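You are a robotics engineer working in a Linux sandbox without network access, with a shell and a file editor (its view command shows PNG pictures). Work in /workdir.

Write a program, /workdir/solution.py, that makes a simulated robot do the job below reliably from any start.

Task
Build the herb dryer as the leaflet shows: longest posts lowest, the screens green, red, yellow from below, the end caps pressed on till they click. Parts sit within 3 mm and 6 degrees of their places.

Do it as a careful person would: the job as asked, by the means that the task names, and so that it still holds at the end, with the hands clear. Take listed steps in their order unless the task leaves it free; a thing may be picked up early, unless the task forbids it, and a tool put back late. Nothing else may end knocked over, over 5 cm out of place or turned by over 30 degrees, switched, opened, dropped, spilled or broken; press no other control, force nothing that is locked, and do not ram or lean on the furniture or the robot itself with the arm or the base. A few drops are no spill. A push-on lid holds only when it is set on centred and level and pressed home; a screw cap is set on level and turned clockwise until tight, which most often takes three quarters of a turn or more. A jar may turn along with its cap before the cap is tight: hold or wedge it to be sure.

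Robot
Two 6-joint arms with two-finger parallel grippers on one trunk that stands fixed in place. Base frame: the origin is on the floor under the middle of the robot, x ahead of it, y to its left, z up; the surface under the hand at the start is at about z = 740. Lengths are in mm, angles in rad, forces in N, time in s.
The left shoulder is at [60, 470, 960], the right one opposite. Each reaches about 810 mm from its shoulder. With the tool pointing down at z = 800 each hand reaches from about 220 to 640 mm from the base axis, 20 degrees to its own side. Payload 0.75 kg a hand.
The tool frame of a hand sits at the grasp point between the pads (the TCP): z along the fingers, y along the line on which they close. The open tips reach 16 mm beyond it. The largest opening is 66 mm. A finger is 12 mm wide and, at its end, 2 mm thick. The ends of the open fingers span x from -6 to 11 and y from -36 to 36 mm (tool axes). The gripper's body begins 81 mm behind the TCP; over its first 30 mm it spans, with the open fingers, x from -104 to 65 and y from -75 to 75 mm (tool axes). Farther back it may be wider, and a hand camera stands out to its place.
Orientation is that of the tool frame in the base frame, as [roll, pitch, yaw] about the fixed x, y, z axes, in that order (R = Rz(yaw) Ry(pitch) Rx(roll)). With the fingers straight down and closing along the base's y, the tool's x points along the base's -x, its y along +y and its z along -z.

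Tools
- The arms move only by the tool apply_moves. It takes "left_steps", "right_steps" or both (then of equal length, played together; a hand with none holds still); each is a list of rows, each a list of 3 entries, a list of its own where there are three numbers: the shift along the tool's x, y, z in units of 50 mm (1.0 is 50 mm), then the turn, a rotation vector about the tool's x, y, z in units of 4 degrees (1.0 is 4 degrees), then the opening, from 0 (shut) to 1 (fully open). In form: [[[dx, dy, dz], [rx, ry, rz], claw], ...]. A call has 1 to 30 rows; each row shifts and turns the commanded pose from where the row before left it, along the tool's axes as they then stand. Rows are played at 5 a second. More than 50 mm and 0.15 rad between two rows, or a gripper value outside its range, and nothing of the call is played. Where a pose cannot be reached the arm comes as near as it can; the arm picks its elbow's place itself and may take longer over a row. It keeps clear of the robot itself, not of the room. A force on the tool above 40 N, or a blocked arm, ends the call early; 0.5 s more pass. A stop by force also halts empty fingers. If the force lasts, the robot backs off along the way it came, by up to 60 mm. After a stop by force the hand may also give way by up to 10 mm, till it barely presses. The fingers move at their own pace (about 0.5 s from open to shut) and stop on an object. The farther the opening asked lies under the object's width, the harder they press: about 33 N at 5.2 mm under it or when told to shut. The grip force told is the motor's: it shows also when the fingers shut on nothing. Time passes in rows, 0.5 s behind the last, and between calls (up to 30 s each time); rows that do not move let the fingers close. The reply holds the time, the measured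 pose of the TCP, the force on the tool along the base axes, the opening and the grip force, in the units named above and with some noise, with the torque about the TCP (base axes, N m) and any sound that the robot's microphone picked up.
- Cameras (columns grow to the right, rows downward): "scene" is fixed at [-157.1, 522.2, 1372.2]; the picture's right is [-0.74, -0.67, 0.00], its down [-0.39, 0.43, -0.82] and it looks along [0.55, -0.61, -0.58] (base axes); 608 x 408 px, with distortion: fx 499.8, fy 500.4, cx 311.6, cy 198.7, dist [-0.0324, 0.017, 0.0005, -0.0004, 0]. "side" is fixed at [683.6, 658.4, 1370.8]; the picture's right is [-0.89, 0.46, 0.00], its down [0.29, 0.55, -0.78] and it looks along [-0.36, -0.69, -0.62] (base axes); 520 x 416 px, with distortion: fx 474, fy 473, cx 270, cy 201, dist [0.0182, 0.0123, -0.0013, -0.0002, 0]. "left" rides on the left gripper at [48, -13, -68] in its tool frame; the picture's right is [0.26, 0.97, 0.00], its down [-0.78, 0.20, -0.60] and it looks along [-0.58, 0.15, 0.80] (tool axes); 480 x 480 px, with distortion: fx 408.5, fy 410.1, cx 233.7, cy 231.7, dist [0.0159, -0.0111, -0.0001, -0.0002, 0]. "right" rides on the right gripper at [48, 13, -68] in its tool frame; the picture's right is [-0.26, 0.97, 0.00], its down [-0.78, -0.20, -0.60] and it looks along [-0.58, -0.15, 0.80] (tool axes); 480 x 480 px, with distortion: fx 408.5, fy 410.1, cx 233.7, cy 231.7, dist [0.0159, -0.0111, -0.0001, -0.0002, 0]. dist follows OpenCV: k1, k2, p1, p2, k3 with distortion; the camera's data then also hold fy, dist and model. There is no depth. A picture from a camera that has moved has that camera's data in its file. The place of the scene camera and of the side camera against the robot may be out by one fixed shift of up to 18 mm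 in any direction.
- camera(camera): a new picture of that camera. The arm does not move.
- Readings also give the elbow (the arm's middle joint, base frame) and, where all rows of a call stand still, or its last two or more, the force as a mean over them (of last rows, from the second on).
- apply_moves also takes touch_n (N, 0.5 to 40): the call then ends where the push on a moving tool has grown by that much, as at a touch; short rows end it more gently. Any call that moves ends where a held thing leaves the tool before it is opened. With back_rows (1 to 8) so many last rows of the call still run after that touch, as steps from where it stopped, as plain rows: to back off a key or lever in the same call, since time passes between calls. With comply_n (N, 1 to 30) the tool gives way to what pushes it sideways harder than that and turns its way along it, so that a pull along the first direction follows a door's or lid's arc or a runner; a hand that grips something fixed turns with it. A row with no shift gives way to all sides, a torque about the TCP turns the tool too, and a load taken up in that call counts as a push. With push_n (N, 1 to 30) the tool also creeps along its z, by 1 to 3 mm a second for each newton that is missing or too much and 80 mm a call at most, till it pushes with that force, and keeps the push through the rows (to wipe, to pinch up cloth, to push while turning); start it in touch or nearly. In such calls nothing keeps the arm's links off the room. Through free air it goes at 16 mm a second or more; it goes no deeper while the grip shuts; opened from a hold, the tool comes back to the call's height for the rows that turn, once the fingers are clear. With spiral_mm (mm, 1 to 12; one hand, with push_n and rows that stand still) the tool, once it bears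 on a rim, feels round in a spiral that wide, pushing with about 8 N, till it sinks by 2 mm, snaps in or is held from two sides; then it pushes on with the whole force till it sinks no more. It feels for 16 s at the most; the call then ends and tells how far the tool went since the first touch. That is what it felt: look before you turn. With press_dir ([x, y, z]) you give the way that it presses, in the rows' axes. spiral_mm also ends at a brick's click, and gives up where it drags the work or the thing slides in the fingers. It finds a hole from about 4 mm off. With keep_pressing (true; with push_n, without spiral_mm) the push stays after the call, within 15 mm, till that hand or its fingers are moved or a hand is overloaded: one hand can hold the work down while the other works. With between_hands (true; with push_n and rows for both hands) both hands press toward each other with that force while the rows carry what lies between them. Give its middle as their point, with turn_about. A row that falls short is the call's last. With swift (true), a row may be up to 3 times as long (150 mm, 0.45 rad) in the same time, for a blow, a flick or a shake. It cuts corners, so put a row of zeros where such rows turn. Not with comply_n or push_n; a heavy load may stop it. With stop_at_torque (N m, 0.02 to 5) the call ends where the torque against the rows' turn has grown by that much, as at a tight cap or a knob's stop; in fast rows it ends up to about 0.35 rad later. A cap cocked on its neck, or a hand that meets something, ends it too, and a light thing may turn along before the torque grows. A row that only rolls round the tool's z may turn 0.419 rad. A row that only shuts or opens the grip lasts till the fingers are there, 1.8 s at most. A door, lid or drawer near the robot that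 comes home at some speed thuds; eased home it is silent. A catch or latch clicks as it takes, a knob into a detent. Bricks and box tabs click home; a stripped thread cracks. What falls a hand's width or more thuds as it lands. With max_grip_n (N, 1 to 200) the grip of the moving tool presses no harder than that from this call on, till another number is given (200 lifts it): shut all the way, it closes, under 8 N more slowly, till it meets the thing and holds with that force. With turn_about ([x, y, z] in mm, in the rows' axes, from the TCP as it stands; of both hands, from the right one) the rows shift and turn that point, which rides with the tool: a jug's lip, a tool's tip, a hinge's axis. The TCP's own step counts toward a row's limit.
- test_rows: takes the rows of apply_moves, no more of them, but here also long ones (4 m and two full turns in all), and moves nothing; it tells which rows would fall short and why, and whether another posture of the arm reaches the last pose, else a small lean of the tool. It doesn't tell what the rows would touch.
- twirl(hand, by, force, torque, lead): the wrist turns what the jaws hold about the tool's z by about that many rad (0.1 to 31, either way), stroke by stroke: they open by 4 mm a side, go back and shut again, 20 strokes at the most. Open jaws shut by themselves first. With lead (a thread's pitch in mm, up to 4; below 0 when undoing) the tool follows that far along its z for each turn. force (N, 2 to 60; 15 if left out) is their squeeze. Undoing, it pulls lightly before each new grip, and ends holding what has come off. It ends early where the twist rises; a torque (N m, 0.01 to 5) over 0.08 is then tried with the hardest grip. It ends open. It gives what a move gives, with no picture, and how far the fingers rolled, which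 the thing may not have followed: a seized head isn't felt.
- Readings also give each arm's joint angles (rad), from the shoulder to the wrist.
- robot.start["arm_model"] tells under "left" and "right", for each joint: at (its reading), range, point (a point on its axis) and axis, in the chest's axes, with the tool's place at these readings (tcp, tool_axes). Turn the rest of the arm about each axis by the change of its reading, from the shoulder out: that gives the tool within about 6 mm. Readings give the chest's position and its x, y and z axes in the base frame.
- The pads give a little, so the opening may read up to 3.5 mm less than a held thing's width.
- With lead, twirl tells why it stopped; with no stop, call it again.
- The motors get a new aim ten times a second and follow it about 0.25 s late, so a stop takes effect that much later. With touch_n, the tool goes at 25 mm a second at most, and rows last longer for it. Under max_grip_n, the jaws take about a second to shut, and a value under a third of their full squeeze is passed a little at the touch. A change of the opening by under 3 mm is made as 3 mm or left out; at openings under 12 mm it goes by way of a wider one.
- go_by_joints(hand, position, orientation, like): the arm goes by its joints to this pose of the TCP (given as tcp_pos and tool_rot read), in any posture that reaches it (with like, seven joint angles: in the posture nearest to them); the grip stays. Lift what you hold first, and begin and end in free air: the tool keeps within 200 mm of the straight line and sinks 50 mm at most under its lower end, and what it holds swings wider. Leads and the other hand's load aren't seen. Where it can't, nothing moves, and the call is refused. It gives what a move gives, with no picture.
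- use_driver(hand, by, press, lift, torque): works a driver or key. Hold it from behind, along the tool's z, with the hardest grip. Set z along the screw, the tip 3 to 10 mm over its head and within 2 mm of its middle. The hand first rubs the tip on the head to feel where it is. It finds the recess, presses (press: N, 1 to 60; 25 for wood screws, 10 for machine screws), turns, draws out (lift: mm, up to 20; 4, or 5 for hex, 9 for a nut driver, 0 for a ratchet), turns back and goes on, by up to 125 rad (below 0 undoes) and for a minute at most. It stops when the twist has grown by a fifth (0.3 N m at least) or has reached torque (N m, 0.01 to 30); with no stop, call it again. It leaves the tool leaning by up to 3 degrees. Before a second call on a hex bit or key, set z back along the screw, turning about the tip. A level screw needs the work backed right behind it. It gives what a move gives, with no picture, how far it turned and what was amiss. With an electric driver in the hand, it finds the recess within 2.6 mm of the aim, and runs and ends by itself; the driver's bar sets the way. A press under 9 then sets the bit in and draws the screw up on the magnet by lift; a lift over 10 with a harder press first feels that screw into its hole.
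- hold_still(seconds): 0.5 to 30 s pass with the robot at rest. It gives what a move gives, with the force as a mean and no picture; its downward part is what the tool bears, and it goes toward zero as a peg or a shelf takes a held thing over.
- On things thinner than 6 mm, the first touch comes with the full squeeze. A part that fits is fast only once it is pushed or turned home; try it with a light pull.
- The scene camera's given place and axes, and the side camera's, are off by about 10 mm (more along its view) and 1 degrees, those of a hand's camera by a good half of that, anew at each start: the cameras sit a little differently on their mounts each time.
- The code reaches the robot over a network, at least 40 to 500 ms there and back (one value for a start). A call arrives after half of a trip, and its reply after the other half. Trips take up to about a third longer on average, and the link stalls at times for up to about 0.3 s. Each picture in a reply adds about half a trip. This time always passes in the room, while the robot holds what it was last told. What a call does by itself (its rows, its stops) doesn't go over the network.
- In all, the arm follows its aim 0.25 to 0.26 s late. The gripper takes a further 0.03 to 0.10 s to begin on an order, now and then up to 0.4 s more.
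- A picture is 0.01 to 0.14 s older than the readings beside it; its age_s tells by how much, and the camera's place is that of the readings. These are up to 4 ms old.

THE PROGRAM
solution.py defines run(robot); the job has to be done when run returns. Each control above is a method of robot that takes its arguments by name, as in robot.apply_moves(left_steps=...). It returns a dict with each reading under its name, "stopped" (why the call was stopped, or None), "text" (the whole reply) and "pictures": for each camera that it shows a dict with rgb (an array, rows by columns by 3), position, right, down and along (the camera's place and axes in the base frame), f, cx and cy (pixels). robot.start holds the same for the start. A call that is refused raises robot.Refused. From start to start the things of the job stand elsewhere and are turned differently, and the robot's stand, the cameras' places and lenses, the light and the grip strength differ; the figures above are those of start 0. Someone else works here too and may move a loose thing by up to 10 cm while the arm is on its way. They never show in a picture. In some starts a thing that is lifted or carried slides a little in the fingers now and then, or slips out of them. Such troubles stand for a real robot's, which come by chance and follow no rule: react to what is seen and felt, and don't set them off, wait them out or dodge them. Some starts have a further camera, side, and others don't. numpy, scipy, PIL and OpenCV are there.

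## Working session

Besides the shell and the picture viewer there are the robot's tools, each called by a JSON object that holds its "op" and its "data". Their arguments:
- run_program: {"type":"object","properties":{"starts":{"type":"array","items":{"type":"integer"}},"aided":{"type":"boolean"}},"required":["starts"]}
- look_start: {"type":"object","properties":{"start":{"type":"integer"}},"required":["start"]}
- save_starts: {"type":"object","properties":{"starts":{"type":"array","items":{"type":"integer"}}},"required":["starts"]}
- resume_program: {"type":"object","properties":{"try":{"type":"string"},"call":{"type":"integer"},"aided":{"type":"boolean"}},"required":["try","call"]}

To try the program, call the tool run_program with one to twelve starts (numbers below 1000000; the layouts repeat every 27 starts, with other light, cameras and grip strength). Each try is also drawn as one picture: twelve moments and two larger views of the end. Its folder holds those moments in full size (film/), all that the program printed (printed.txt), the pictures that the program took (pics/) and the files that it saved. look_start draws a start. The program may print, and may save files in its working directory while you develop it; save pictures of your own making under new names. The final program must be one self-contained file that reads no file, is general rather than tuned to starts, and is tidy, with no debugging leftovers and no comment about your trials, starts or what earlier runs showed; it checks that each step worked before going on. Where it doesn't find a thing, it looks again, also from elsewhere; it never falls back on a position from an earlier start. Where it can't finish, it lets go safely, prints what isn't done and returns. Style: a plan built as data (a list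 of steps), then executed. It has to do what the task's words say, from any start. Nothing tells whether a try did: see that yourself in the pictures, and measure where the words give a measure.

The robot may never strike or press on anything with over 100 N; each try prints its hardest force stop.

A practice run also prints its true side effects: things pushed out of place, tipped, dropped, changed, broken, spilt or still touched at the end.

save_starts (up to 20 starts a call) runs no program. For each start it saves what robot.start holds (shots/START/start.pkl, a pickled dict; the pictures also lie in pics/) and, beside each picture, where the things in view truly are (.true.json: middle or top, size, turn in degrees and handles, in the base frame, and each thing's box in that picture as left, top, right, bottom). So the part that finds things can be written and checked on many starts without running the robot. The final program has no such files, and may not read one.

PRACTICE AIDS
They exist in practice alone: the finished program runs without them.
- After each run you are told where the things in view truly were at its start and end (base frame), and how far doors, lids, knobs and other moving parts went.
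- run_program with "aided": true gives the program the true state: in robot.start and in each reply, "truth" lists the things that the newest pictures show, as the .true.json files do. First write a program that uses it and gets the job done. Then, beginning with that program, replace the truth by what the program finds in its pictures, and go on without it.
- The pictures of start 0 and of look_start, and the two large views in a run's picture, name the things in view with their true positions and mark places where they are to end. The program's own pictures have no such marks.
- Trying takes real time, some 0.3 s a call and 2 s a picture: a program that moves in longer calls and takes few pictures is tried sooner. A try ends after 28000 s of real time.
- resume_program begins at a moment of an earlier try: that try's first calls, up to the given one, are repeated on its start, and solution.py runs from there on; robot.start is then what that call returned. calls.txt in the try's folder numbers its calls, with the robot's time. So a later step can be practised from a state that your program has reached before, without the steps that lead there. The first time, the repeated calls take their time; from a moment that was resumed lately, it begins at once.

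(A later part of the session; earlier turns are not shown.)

View /workdir/v/a.png

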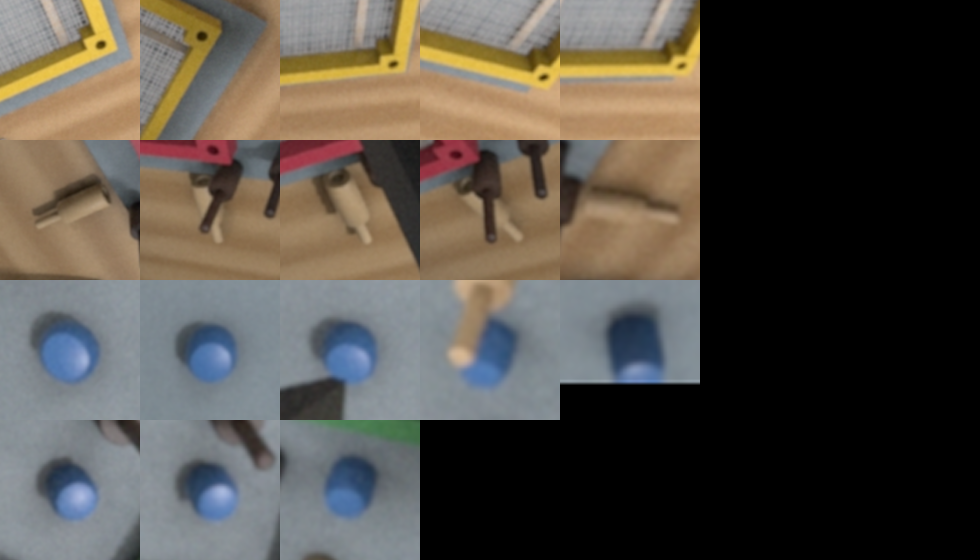

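```bash
cd /workdir && wc -l mod/*.py && cat build.sh && ls runs exp
```

```text
  139 mod/a_geom.py
  112 mod/a_shapes.py
  184 mod/b_kit.py
  172 mod/c_arm.py
  170 mod/d_vision.py
  149 mod/d_xcalib.py
   85 mod/e_plan.py
  272 mod/f_site.py
  258 mod/g_hand.py
  144 mod/h_choose.py
  222 mod/i_job.py
    6 mod/z_main.py
 1913 total
#!/bin/bash
# build.sh [experiment file]
cd /workdir
if [ -n "$1" ]; then cat $(ls mod/*.py | grep -v z_) exp/common.py "$@" > solution.py; else cat mod/*.py > solution.py; fi
python -c "import ast;ast.parse(open('solution.py').read())"
exp:
base.py
cal_data.py
common.py
e2.py
e3.py
e4.py
e5.py
e6.py
e7.py
e8.py
full.py
v1.py

runs:
003_start0
004_start0
004_start23
004_start6
004_start7
005_start0
006_start0
006_start7
007_start0
007_start23
007_start6
007_start7
008_start0
008_start7
009_start0
009_start1
009_start7
010_start0
010_start1
010_start7
011_start0
011_start4
011_start7
011_start8
012_start0
012_start12
012_start2
012_start20
012_start23
012_start7
013_start0
013_start12
013_start17
013_start23
013_start3
013_start6
```

```bash
cd /workdir && cat mod/a_geom.py mod/a_shapes.py mod/b_kit.py
```

```text
"""Builds the herb dryer: posts, screens, cover and end caps, stacked as on the leaflet.

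The hand cameras first calibrate both arms on the base plate and find the parts. The plan is a
list of steps; for each one a part is chosen, looked at, gripped, measured in the hand, set on its
pins and looked at again. Lengths are in mm, angles in rad; poses are 4 x 4 matrices.
"""
from collections import namedtuple
from itertools import product

import cv2
import numpy as np
from scipy.optimize import least_squares, linear_sum_assignment
from scipy.spatial.transform import Rotation


# ---------------------------------------------------------------- poses

UP = np.array([0.0, 0.0, 1.0])


def unit(v):
    v = np.asarray(v, float)
    return v / (np.linalg.norm(v, axis=-1, keepdims=True) + 1e-12)


def rot(v):
    return Rotation.from_rotvec(np.array(v, float)).as_matrix()


def rotvec(R):
    return Rotation.from_matrix(np.array(R, float)).as_rotvec()


def turn(axis, angle):
    """Rotation(s) about the x, y or z axis (0, 1, 2)."""
    c, s = np.cos(angle), np.sin(angle)
    i, j = (axis + 1) % 3, (axis + 2) % 3
    R = np.zeros(np.shape(angle) + (3, 3))
    R[..., axis, axis] = 1
    R[..., i, i], R[..., i, j], R[..., j, i], R[..., j, j] = c, -s, s, c
    return R


def frame(R=np.eye(3), p=(0, 0, 0)):
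    T = np.zeros(np.broadcast_shapes(np.shape(R)[:-2], np.shape(p)[:-1]) + (4, 4))
    T[..., :3, :3], T[..., :3, 3], T[..., 3, 3] = R, p, 1
    return T


def inv(T):
    R = np.swapaxes(T[..., :3, :3], -1, -2)
    return frame(R, -(R @ T[..., :3, 3:])[..., 0])


def apply(T, points):
    """Points (n, 3) carried by one pose, or by each of many."""
    moved = np.asarray(points, float) @ np.swapaxes(T[..., :3, :3], -1, -2)
    return moved + (T[:3, 3] if T.ndim == 2 else T[..., None, :3, 3])


def shifted(T, by):
    return frame(T[..., :3, :3], T[..., :3, 3] + by)


def nudge(x):
    """The pose of a small motion (turn, shift)."""
    return frame(rot(x[..., :3]), x[..., 3:])


def between(A, B):
    """The small motion (turn, shift) from A to B, in A's axes."""
    D = inv(A) @ B
    return np.concatenate([rotvec(D[..., :3, :3]), D[..., :3, 3]], -1)


def motion(A, B):
    """The small motion (turn, shift) from A to B, along the base axes."""
    return np.concatenate([rotvec(B[..., :3, :3] @ A[:3, :3].T), B[..., :3, 3] - A[:3, 3]], -1)


def distance(a, b=0):
    return np.linalg.norm(np.asarray(a) - b, axis=-1)


# ---------------------------------------------------------------- kinematics

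SIDE = {"left": 1, "right": -1}
SHOULDER = {hand: np.array([60.0, 470 * side, 960]) for hand, side in SIDE.items()}
READING_SIGNS = {"left": np.array([-1, 1, 1, -1, 1, -1]), "right": np.ones(6)}
UPPER_ARM, FOREARM, HAND = np.array([59.55, 0, 300]), 300.0, 199.75
JOINT_LOW = np.array([-3.054, -1.815, 0.035, -3.054, -1.8326, -3.054])
JOINT_HIGH = np.array([3.054, 1.2217, 3.107, 3.054, 2.199, 3.054])
FLANGE = turn(1, np.pi / 2)


def links(hand, q):
    """Elbow, wrist and tool pose for joint angles (..., 6)."""
    waist = turn(2, q[..., 0])
    elbow = SHOULDER[hand] + waist @ turn(1, q[..., 1]) @ UPPER_ARM
    forearm = waist @ turn(1, q[..., 1] + q[..., 2] - np.pi / 2)
    wrist = elbow + FOREARM * forearm[..., 0]
    R = forearm @ turn(0, q[..., 3]) @ turn(1, q[..., 4]) @ turn(0, q[..., 5]) @ FLANGE
    return elbow, wrist, frame(R, wrist + HAND * R[..., 2])


def forward(hand, q):
    return links(hand, q)[2]


def inverse(hand, T, bend=1):
    """Joint angles for tool poses, with the wrist bent one way or the other; NaN out of reach."""
    w = T[..., :3, 3] - HAND * T[..., :3, 2] - SHOULDER[hand]
    radius, span, upper = np.hypot(w[..., 0], w[..., 1]), distance(w), distance(UPPER_ARM)
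    cosine = (upper ** 2 + span ** 2 - FOREARM ** 2) / (2 * upper * span)
    lean = np.arctan2(radius, w[..., 2]) - np.arccos(np.where(np.abs(cosine) < 0.999, cosine, np.nan))
    waist = np.arctan2(w[..., 1], w[..., 0])
    shoulder = lean - np.arctan2(UPPER_ARM[0], UPPER_ARM[2])
    pitch = np.arctan2(upper * np.cos(lean) - w[..., 2], radius - upper * np.sin(lean))
    M = turn(1, -pitch) @ turn(2, -waist) @ T[..., :3, :3] @ FLANGE.T
    return np.stack([waist, shoulder, pitch + np.pi / 2 - shoulder,
                     np.arctan2(bend * M[..., 1, 0], -bend * M[..., 2, 0]),
                     bend * np.arccos(np.clip(M[..., 0, 0], -1, 1)),
                     np.arctan2(bend * M[..., 0, 1], bend * M[..., 0, 2])], -1)


def nearest_inverse(hand, T, near):
    first, second = inverse(hand, T, 1), inverse(hand, T, -1)
    return np.where((distance(first, near) <= distance(second, near))[..., None], first, second)


def joint_margin(q):
    """How far the joints are from their limits; below zero beyond them."""
    return np.nan_to_num(np.minimum(q - JOINT_LOW, JOINT_HIGH - q).min(-1), nan=-1)


def jacobian(hand, q, held=np.eye(4)):
    """Turn and shift along the base axes, for each joint's motion, of a pose that rides on the tool."""
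    T, moved = forward(hand, q) @ held, forward(hand, q + 1e-5 * np.eye(6)) @ held
    return motion(T, moved).T / 1e-5


# ---------------------------------------------------------------- solids and outlines

Outline = namedtuple("Outline", "points tangents")
Solid = namedtuple("Solid", "pose half round")


def box(low, high):
    low, high = np.array(low, float), np.array(high, float)
    return Solid(frame(p=(low + high) / 2), np.abs(high - low) / 2, False)


def cylinder(radius, bottom, top, at=(0, 0, 0)):
    return Solid(frame(p=at + UP * (bottom + top) / 2), np.array([radius, radius, (top - bottom) / 2]), True)


def moved_solids(T, solids):
    return [solid._replace(pose=T @ solid.pose) for solid in solids]


def gap_to(solid, points):
    """Signed distance of points from a solid."""
    p = np.abs(apply(inv(solid.pose), points))
    if solid.round:
        excess = np.stack([np.hypot(p[:, 0], p[:, 1]), p[:, 2]], -1) - solid.half[1:]
    else:
        excess = p - solid.half
    return distance(np.maximum(excess, 0)) + np.minimum(excess.max(-1), 0)


def top_of(solid):
    return solid.pose[2, 3] + np.abs(solid.pose[2, :3]) @ solid.half


def joined(outlines):
    return Outline(*(np.vstack(column) for column in zip(*outlines)))


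def carried(T, outline):
    return Outline(apply(T, outline.points), outline.tangents @ T[:3, :3].T)


def chosen(table, which):
    """Some rows of an outline or of another table."""
    return type(table)(*(column[which] for column in table))


def thinned(outline, count):
    return chosen(outline, np.linspace(0, len(outline.points) - 1, min(count, len(outline.points))).astype(int))


def edge(a, b, step):
    a, b = np.array(a, float), np.array(b, float)
    count = max(int(distance(a, b) / step + 0.5), 1)
    return Outline(a + (np.arange(count)[:, None] + 0.5) / count * (b - a), np.tile(unit(b - a), (count, 1)))


def arc(radius, z, angles, at=(0, 0, 0)):
    c, s = np.cos(angles), np.sin(angles)
    return Outline(np.c_[radius * c, radius * s, z + 0 * c] + at, np.c_[-s, c, 0 * c])


def ring_angles(radius, step):
    count = max(8, int(2 * np.pi * radius / step))
    return (np.arange(count) + 0.5) * 2 * np.pi / count


def rectangle(a, b, z, step):
    corners = [(a, b, z), (-a, b, z), (-a, -b, z), (a, -b, z)]
    return [edge(p, q, step) for p, q in zip(corners, corners[1:] + corners[:1])]


def block_edges(a, b, bottom, top):
    upright = [edge((s * a, t * b, bottom), (s * a, t * b, top), 3) for s in (1, -1) for t in (1, -1)]
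    return rectangle(a, b, top, 3) + rectangle(a, b, bottom, 5) + upright


def turned_outline(profile, eye, step):
    """The silhouette and the sharp rims of a solid of revolution, as seen from `eye`."""
    away, facing = np.hypot(eye[0], eye[1]) + 1e-9, np.arctan2(eye[1], eye[0])
    slopes, parts = np.diff(profile, axis=0), []
    for (r, z), (dr, dz) in zip(profile, slopes):
        cosine = (r + dr / dz * (eye[2] - z)) / away if dz > 0 else 1
        if abs(cosine) < 1:
            for angle in facing + np.arccos(cosine) * np.array([1, -1]):
                out = np.array([np.cos(angle), np.sin(angle), 0])
                parts.append(edge(r * out + z * UP, (r + dr) * out + (z + dz) * UP, step))
    for (r, z), below, above in zip(profile[1:], slopes, slopes[1:]):
        angles = ring_angles(r, step)
        lower, upper = (dz * (away * np.cos(angles) - r) > dr * (eye[2] - z) for dr, dz in (below, above))
        if below[0] * above[1] > below[1] * above[0]:
            parts.append(arc(r, z, facing + angles[(lower | upper) if below @ above == 0 else (lower != upper)]))
    return joined(parts)


def hidden(eye, points, solids):
    """Which points lie behind one of the solids."""
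    behind = np.zeros(len(points), bool)
    for solid in solids:
        T, half = inv(solid.pose), solid.half - 0.3
        start = apply(T, eye)
        ray = apply(T, points) - start + 1e-9
        ends = (np.array([-half, half])[:, None] - start) / ray
        enter, leave = ends.min(0), ends.max(0)
        if solid.round:
            square = (ray[:, :2] ** 2).sum(1)
            middle = -(ray[:, :2] @ start[:2]) / square
            spread = np.sqrt(np.maximum(middle ** 2 - (start[:2] @ start[:2] - half[0] ** 2) / square, 0))
            enter[:, :2], leave[:, :2] = (middle - spread)[:, None], (middle + spread)[:, None]
        behind |= np.maximum(enter.max(1), 0) < np.minimum(leave.min(1), 1)
    return behind


# ---------------------------------------------------------------- the kit and the gripper

TABLE, MAT, SLATS, PLATE_TOP = 740.0, 752.0, 760.0, 772.0
CORNERS = np.array([[46.0, 70, 0], [46, -70, 0], [-46, 70, 0], [-46, -70, 0]])
POST_RADIUS, PIN_RADIUS, HOLE_RADIUS, CHAMFER, STUD_HEIGHT = 10.0, 4.0, 4.5, 1.5, 10.5
BEVEL = 0.4     # edges are eased, so they show this far inside

Grasps = namedtuple("Grasps", "pose width opening cost threading")     # threading: the further cost of setting it on a pin


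def balls(xs, ys, zs, radius):
    return np.array(list(product(xs, ys, zs, [radius])), float)


def gripper_balls(hand):
    """Balls (x, y, z, radius) that cover the shut gripper, and the way each moves as it opens."""
    finger = [balls([-1, 4, 9], [0, 2], [16], 0)]
    for z in (12, 7, 1, -6, -14, -23, -33, -44, -56, -68):
        back = min(16 - z, 66)
        radius = 1 + 0.14 * back
        low, high = -1 - 0.44 * back + radius, 9 + 0.31 * back - radius
        finger.append(balls(np.linspace(low, high, 4), [0.08 * back + radius], [z], radius))
    finger = np.vstack(finger)
    body = np.vstack([balls([-7, 9], np.linspace(-64, 64, 9), [-85], 14),
                      balls([52], [-14 * SIDE[hand]], [-80, -98], 16),
                      balls([30], [-7 * SIDE[hand]], [-98], 16),
                      balls([-96, -76, -56], [-12, 12], [-108, -124], 17),
                      balls([0], [0], [-130, -160, -200], 43)])
    opens = np.repeat([0.5, -0.5, 0], [len(finger), len(finger), len(body)])
    return np.vstack([finger, finger * [1, -1, 1, 1], body]), opens


def pinch(point, along, tilt, flip, depth):
    """Tool pose that grips `point`, leaning by `tilt` toward `along`, the tips `depth` past it."""
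    z = np.sin(tilt) * np.asarray(along, float) - np.cos(tilt) * UP
    y = flip * np.cross(UP, along)
    R = np.stack([np.cross(y, z), y, z], -1)
    return frame(R, point - R @ [3.5, 0, 16 - depth])


def grasp_table(rows):
    return Grasps(*(np.array(column) for column in zip(*rows)))


class Turned:
    """A part that is round about its z axis: a post or a cap. The origin is under its foot."""
    round = True

    def __init__(self, name, colour, profile, seat, squeeze):
        self.name, self.colour, self.seat, self.squeeze = name, np.array(colour), seat, squeeze
        self.profile, self.count, self.anchor = np.array(profile, float), 4, seat / 2 * UP
        self.radius, self.height = self.profile.max(0)
        self.solids = [cylinder(min(r, next_r), z, next_z)
                       for (r, z), (next_r, next_z) in zip(profile, profile[1:]) if next_z > z]
        heights = np.linspace(self.radius - 2, seat - self.radius + 2, 4)
        ring = np.linspace(0, 2 * np.pi, 8, endpoint=False)
        self.balls = np.vstack([balls([0], [0], heights, self.radius - 2)]
                               + [balls([self.radius * np.cos(a)], [self.radius * np.sin(a)], [0, seat], 0)
                                  for a in ring])
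        if self.height > seat + 1:
            self.balls = np.vstack([self.balls, balls([0], [0], np.linspace(seat, self.height - 4, 4), 4)])

    def outline(self, eye):
        whole = turned_outline(self.profile, eye, np.clip(distance(eye) / 90, 1, 2.5))
        return chosen(whole, ~hidden(eye, whole.points, self.solids))

    def rests(self, fallen):
        """The turns in which it may rest, and the height of its anchor in each."""
        if not fallen:
            return [(np.eye(3), self.seat / 2)]
        lying = [(turn(2, yaw) @ turn(1, np.pi / 2), self.radius) for yaw in np.radians(np.arange(0, 360, 12))]
        return self.rests(False) + lying + [(turn(0, np.pi), self.seat / 2)] * (self is CAP)

    def grasps(self, lying=False):
        """Ways to hold it, up to a turn about its axis. It threads best when held high and steeply, the camera behind."""
        body, rows = 2 * self.radius, []
        places = [(9, body, 0, 0), (11.5, body, 0.4, 0)]
        if self is not CAP:
            makeshifts = [(6, body), (15, body)] if lying else [(self.height - 9, 2 * PIN_RADIUS)]
            places = [(self.seat - 11, body, 0, 0), (self.seat - 6, body, 0.5, 0)] + [(*at, 1, np.inf) for at in makeshifts]
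        depths = [(6, 0), (3.5, 1.5), (1.5, 4)] if lying else [(10, 0), (6, 0.6), (3.5, 2.5)]
        tilts = np.radians(np.r_[30:111:10, 115:146:5] if lying else np.r_[10:51:10, 55:71:5])
        for (z, width, a, threading), (depth, b), (gap, c), tilt, flip in product(places, depths, [(9, 0), (5.5, 0.6)], tilts, (1, -1)):
            threading += 5 * max(tilt - 0.5, 0) + 0.5 * (flip < 0) if tilt < 1.3 else np.inf
            rows.append((pinch(z * UP, (1, 0, 0), tilt, flip, depth), width, width + 2 * gap, a + b + c, threading))
        return grasp_table(rows)

    def presses(self):
        """Poses in which the shut fingertips stand just over its top."""
        return grasp_table([(pinch(self.height * UP + [3, 0, 6], (1, 0, 0), tilt, 1, 0), 0, 0, 5 * tilt, 0)
                            for tilt in np.radians(np.arange(0, 61, 10))])


class Frame:
    """A screen or the cover. The origin is under its middle, its long sides run along y."""
    round, squeeze = False, 200
    half = np.array([57.0, 81.0])

    def __init__(self, name, colour, seat, handle=False):
        self.name, self.colour, self.seat, self.handle = name, np.array(colour), seat, handle
        self.count, self.anchor = 1, np.array([51, 0, seat])
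        self.height = seat + 18 * handle
        (a, b), signs = self.half, (1, -1)
        self.solids = ([box((s * a, -b, 0), (s * (a - 12), b, seat)) for s in signs]
                       + [box((-a, s * b, 0), (a, s * (b - 12), seat)) for s in signs]
                       + [box((s * a, t * b, 0), (s * (a - 22), t * (b - 22), seat)) for s in signs for t in signs]
                       + [box((-a, -b, 0), (a, b, 1.5))])
        top = seat - BEVEL / 2
        lines = block_edges(a, b, BEVEL / 2, top) + [arc(HOLE_RADIUS, top, ring_angles(HOLE_RADIUS, 2), c) for c in CORNERS]
        for s, t in product(signs, signs):
            rim = np.array([(a - 12, 8 * handle), (a - 12, b - 22), (a - 22, b - 22), (a - 22, b - 12), (0, b - 12)])
            rim = np.c_[rim * [s, t], np.full(5, top)]
            lines += [edge(p, q, 3) for p, q in zip(rim, rim[1:])]
        if handle:
            self.solids += [box((-a, -8, 0), (a, 8, seat)), box((-22, -6, seat), (22, 6, self.height))]
            lines += block_edges(22, 6, seat, self.height)
        self.lines = joined(lines)
        r = min(seat / 2, 6)
        self.balls = np.vstack([balls(np.linspace(r - a, a - r, 8), np.linspace(r - b, b - r, 11), [r], r),
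                                balls([-a, a], [-b, b], [0, seat], 0)])

    def outline(self, eye):
        return chosen(self.lines, ~hidden(eye, self.lines.points, self.solids))

    def rests(self, fallen):
        """The turns in which it may rest, and the height of its anchor in each."""
        return [(turn(2, yaw), self.seat + (SLATS - MAT) * (not fallen)) for yaw in np.radians(np.arange(-90, 90, 5))]

    def grasps(self, lying=False):
        """Ways to hold it: a screen by a wall, the cover by its handle."""
        x, y = np.eye(3)[:2]
        if self.handle:
            places = [((0, 0, self.seat + 10), x, 12, 0), ((0, 0, self.seat + 10), y, 44, 2)]
        else:
            places = [(s * 51 * x + t * y + 11 * UP, y, 12, abs(t) / 12) for s in (1, -1) for t in range(-30, 31, 10)]
            places += [(s * 75 * y + t * x + 11 * UP, x, 12, 1 + abs(t) / 10) for s in (1, -1) for t in (-10, 0, 10)]
        rows = []
        for (point, along, width, cost), tilt, flip in product(places, np.radians(np.arange(-65, 66, 5)), (1, -1)):
            T = pinch(np.array(point, float), along, tilt, flip, 8)
            tips = apply(T, [[-1, 0, 16], [9, 0, 16]])[:, 2].min()
            rows.append((shifted(T, (point[2] - 6.5 - tips) * UP), width, width + 18, cost, 0))
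        return grasp_table(rows)


class Plate:
    """The base plate with its studs. The origin is in the middle of its top."""
    name, height = "base plate", 0
    half = np.array([64.8, 89.6])
    stud = np.array([(0, 0), (3.8, 0), (3.8, STUD_HEIGHT - CHAMFER), (3.8 - CHAMFER, STUD_HEIGHT), (0, STUD_HEIGHT)])
    solids = [box((*-half, MAT - PLATE_TOP), (*half, -BEVEL))] + [cylinder(3.8, 0, STUD_HEIGHT - CHAMFER, c) for c in CORNERS]
    lines = joined(block_edges(*half, MAT - PLATE_TOP + BEVEL, -BEVEL))

    def outline(self, eye):
        whole = joined([self.lines] + [carried(frame(p=c), turned_outline(self.stud, eye - c, 1.2)) for c in CORNERS])
        return chosen(whole, ~hidden(eye, whole.points, self.solids))


class Mat:
    """The work mat. The origin is in the middle of its top."""
    name, height = "mat", 0
    half = np.array([170.0, 400])
    solids = [box((*-half, TABLE - MAT), (*half, 0))]

    def outline(self, eye):
        return joined(rectangle(*self.half, 0, 8))


def post(name, colour, body, length):
    return Turned(name, colour, [(0, BEVEL), (POST_RADIUS, BEVEL), (POST_RADIUS, body - BEVEL), (PIN_RADIUS, body - BEVEL),
                         (PIN_RADIUS, length - CHAMFER), (PIN_RADIUS - CHAMFER, length), (0, length)], body, 14)


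# Colours are red, green and blue as multiples of the plate's grey.
PLATE, MAT_SLAB = Plate(), Mat()
LONG = post("long post", (0.95, 0.6, 0.35), 56, 84)
MEDIUM = post("medium post", (1.5, 1.22, 0.88), 42, 70)
SHORT = post("short post", (0.47, 0.37, 0.3), 28, 65)
CAP = Turned("end cap", (0.36, 0.82, 1.5), [(0, BEVEL), (10.45, BEVEL), (10.45, 13.4), (8.1, 19), (0, 19)], 19, 200)
GREEN = Frame("green screen", (0.8, 1.5, 0.92), 18)
RED = Frame("red screen", (1.75, 0.53, 0.67), 18)
YELLOW = Frame("yellow screen", (2.35, 1.9, 0.52), 18)
COVER = Frame("muslin cover", (2.3, 2.25, 2.15), 9, handle=True)
```

```bash
cd /workdir && cat mod/c_arm.py
```

```text
# ---------------------------------------------------------------- one arm

FULL_OPENING = 66.0
LAG = np.array([[-2, 7, -3, -3, -1, -3], [3, 50, 13, 3, 6, 3]]) / 1000     # reading less aim: rising, falling
FINE = np.array([0.5, 0.5, 0.7, 2, 1.5, 3]) / 1000                         # joint errors not worth a move
DOUBT = np.array([[1, 2, 3, 2, 3, 3], [1.5, 6, 5, 3, 3.5, 3]]) / 1000      # scatter of a step: onward, reversed
STIFFNESS = np.array([43, 265, 227, 10.4, 37, 10.4]) * 1000                # of the joints, in N mm per rad
SUBSETS = np.array(list(product((0, 1), repeat=6))[1:])


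class Trouble(Exception):
    """A step did not go as planned."""


class NoWay(Trouble):
    """There is no free way to a posture; nothing has moved."""


class Arm:
    """Moves one arm along joint paths, making up for its friction and for the errors of its readings."""

    def __init__(self, robot, hand):
        self.robot, self.hand, self.other, self.cap = robot, hand, None, None
        self.offsets, self.base = np.zeros(6), np.zeros(3)
        self.lag, self.way = LAG.copy(), np.zeros(6)
        self.opening = FULL_OPENING
        self.note(robot.start)
        self.aim = self.q

    def note(self, reply):
        """Takes the joint angles that agree best with the readings of the joints and of the tool."""
        hand, weights = self.hand, np.array([300, 300, 300, 10, 10, 10])
        reading = frame(Rotation.from_euler("xyz", reply[hand + "_tool_rot"]).as_matrix(), reply[hand + "_tcp_pos"])
        q = np.delete(reply[hand + "_joint angles"], 2) * READING_SIGNS[hand]
        A = np.vstack([weights[:, None] * jacobian(hand, q), 100 * np.eye(6)])
        error = np.r_[weights * motion(forward(hand, q), reading), np.zeros(6)]
        self.q = q + np.linalg.lstsq(A, error, rcond=None)[0]
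        self.width, self.force = reply[hand + "_grip_width"], np.array(reply[hand + "_contact_force"])

    def order(self, control, **arguments):
        reply = getattr(self.robot, control)(**arguments)
        self.note(reply)
        self.other.note(reply)
        if self.cap and "snap" in str(reply.get("heard")):
            self.cap.clicked = True
        if reply["stopped"]:
            self.aim = self.q
            raise Trouble("the %s arm was stopped: %s" % (self.hand, reply["stopped"]))

    def pose(self, q=None):
        """Where the tool truly is at these readings."""
        return shifted(forward(self.hand, (self.q if q is None else q) + self.offsets), self.base)

    def solve(self, T, bend):
        """The readings at which the tool is truly at T."""
        return inverse(self.hand, shifted(T, -self.base), bend) - self.offsets

    def solve_near(self, T, q=None):
        near = (self.q if q is None else q) + self.offsets
        return nearest_inverse(self.hand, shifted(T, -self.base), near) - self.offsets

    def lags(self, q):
        """Reading less aim, rising and falling; the shoulder's grows with the reach."""
        reach = distance(links(self.hand, q)[1][:2], SHOULDER[self.hand][:2]) - 450
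        return self.lag + np.outer([1.5e-5, 1e-4], [0, reach, 0, 0, 0, 0])

    def aims_for(self, path):
        """Aims that lead the joints through the path, and which joints move."""
        at, aim, moved, aims = self.q, self.aim, np.zeros(6, bool), []
        for q in path:
            moves = np.abs(q - at) > FINE
            self.way, moved = np.where(moves, np.sign(q - at), self.way), moved | moves
            lag = np.where(self.way > 0, *self.lags(q))
            if not aims and len(path) > 1:
                aims.append(np.where(moves, at - lag, aim))
            aim, at = np.where(moves, q - lag, aim), np.where(moves, q, at)
            aims.append(aim)
        return list(np.clip(aims, JOINT_LOW + 0.005, JOINT_HIGH - 0.005)), moved

    def learn_lag(self, moved):
        surprise = self.q - self.aim - self.lags(self.q)
        self.lag += 0.5 * np.clip(surprise, -0.02, 0.02) * (moved & (self.way == [[1], [-1]]))

    def play(self, aims, **options):
        """Sends rows that lead through the aims."""
        fine = [self.aim]
        for aim in aims:
            step = between(forward(self.hand, fine[-1]), forward(self.hand, aim))
            count = int(max(distance(step[3:]) / 44, distance(step[:3]) / 0.13)) + 1
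            fine += list(np.linspace(fine[-1], aim, count + 1)[1:])
        poses, claw = forward(self.hand, np.array(fine)), float(self.opening / FULL_OPENING)
        rows = [[(step[3:] / 50).tolist(), (np.degrees(step[:3]) / 4).tolist(), claw]
                for step in between(poses[:-1], poses[1:])]
        for first in range(0, len(rows), 30):
            self.order("apply_moves", **{self.hand + "_steps": rows[first:first + 30]}, **options)
        self.aim = aims[-1]

    def follow(self, path, free=True):
        """Goes through the joint path; in free air it learns the lag from where the joints end."""
        aims, moved = self.aims_for(path)
        self.play(aims)
        if free:
            if distance(self.pose()[:3, 3], self.pose(path[-1])[:3, 3]) > 25:
                raise Trouble("the %s arm fell short" % self.hand)
            self.learn_lag(moved)

    def line(self, T, step=20.0):
        """The joint path on which the tool goes straight to T; near the wrist's dead point its turn gives way."""
        start, weights = self.pose(), np.array([100, 100, 100, 1, 1, 1])
        change = motion(start, T)
        count = int(min(max(distance(change[3:]) / step, distance(change[:3]) / 0.06), 25)) + 1
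        path = [self.q]
        for part in np.arange(1, count + 1)[:, None] / count * change:
            goal, q = frame(rot(part[:3]) @ start[:3, :3], start[:3, 3] + part[3:]), path[-1]
            for _ in range(3):
                A = np.vstack([weights[:, None] * jacobian(self.hand, q + self.offsets), 5 * np.eye(6)])
                error = np.r_[weights * motion(self.pose(q), goal), 5 * (path[-1] - q)]
                q = np.clip(q + np.linalg.lstsq(A, error, rcond=None)[0], JOINT_LOW, JOINT_HIGH)
            if distance(weights * motion(self.pose(q), goal)) > 6 or np.abs(q - path[-1]).max() > 0.5:
                raise Trouble("out of reach")
            path.append(q)
        return path[1:]

    def go(self, T, step=20.0, free=True):
        self.follow(self.line(T, step), free)

    def trim(self, held, goal, weights, free=True):
        """A small move of a pose that rides on the tool toward its goal, by the joints that follow best."""
        error = weights * motion(self.pose() @ held, goal)
        J = weights[:, None] * jacobian(self.hand, self.q + self.offsets, held)
        A = J * SUBSETS[:, None]
        moves = np.linalg.solve(A.transpose(0, 2, 1) @ A + 20 * np.eye(6), (error @ A)[..., None])[..., 0]
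        doubt = np.where(np.sign(moves) == self.way, *DOUBT) * SUBSETS * distance(J.T)
        best = np.argmin(((moves @ J.T - error) ** 2 + 0.5 * doubt ** 2).sum(1))
        self.follow([self.q + moves[best]], free)

    def swing(self, q, halvings=3):
        """Goes by the joints through free air, in legs that keep near the straight line."""
        tips = forward(self.hand, np.linspace(self.q, q, 9))[:, :3, 3]
        bow, sink = distance(tips, np.linspace(tips[0], tips[-1], 9)).max(), tips[[0, -1], 2].min() - tips[:, 2].min()
        if not halvings or (bow < 100 and sink < 30):
            aim = self.aims_for([q])[0][0]
            T = forward(self.hand, aim)
            try:
                self.order("go_by_joints", hand=self.hand, position=T[:3, 3].tolist(),
                           orientation=Rotation.from_matrix(T[:3, :3]).as_euler("xyz").tolist(),
                           like=np.insert(aim * READING_SIGNS[self.hand], 2, 0).tolist())
                self.aim = aim
                return
            except self.robot.Refused as refusal:
                if not halvings:
                    raise Trouble("the %s arm finds no way: %s" % (self.hand, refusal))
        self.swing((self.q + q) / 2, halvings - 1)
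        self.swing(q, halvings - 1)

    def bear_down(self, forces, enough):
        """Pushes straight down ever harder, holding the joints in place, until `enough()`; then eases off."""
        q, aim, held = self.q, self.aim, np.zeros(6)
        give = -jacobian(self.hand, q)[5] / STIFFNESS
        for force in forces:
            self.play([aim + force * give + held] * 2)
            held += 0.7 * (q - self.q) * [1, 0, 1, 1, 1, 1]
            LOG_('  push', force, motion(self.pose(q), self.pose())[3:], self.force, 1000 * (self.q - q), 1000 * held, enough())
            if enough():
                break
        self.play(list(np.linspace(self.aim, aim, 4)[1:]))

    def grip(self, opening, **options):
        self.opening = opening
        self.play([self.aim] * 2, **options)
```

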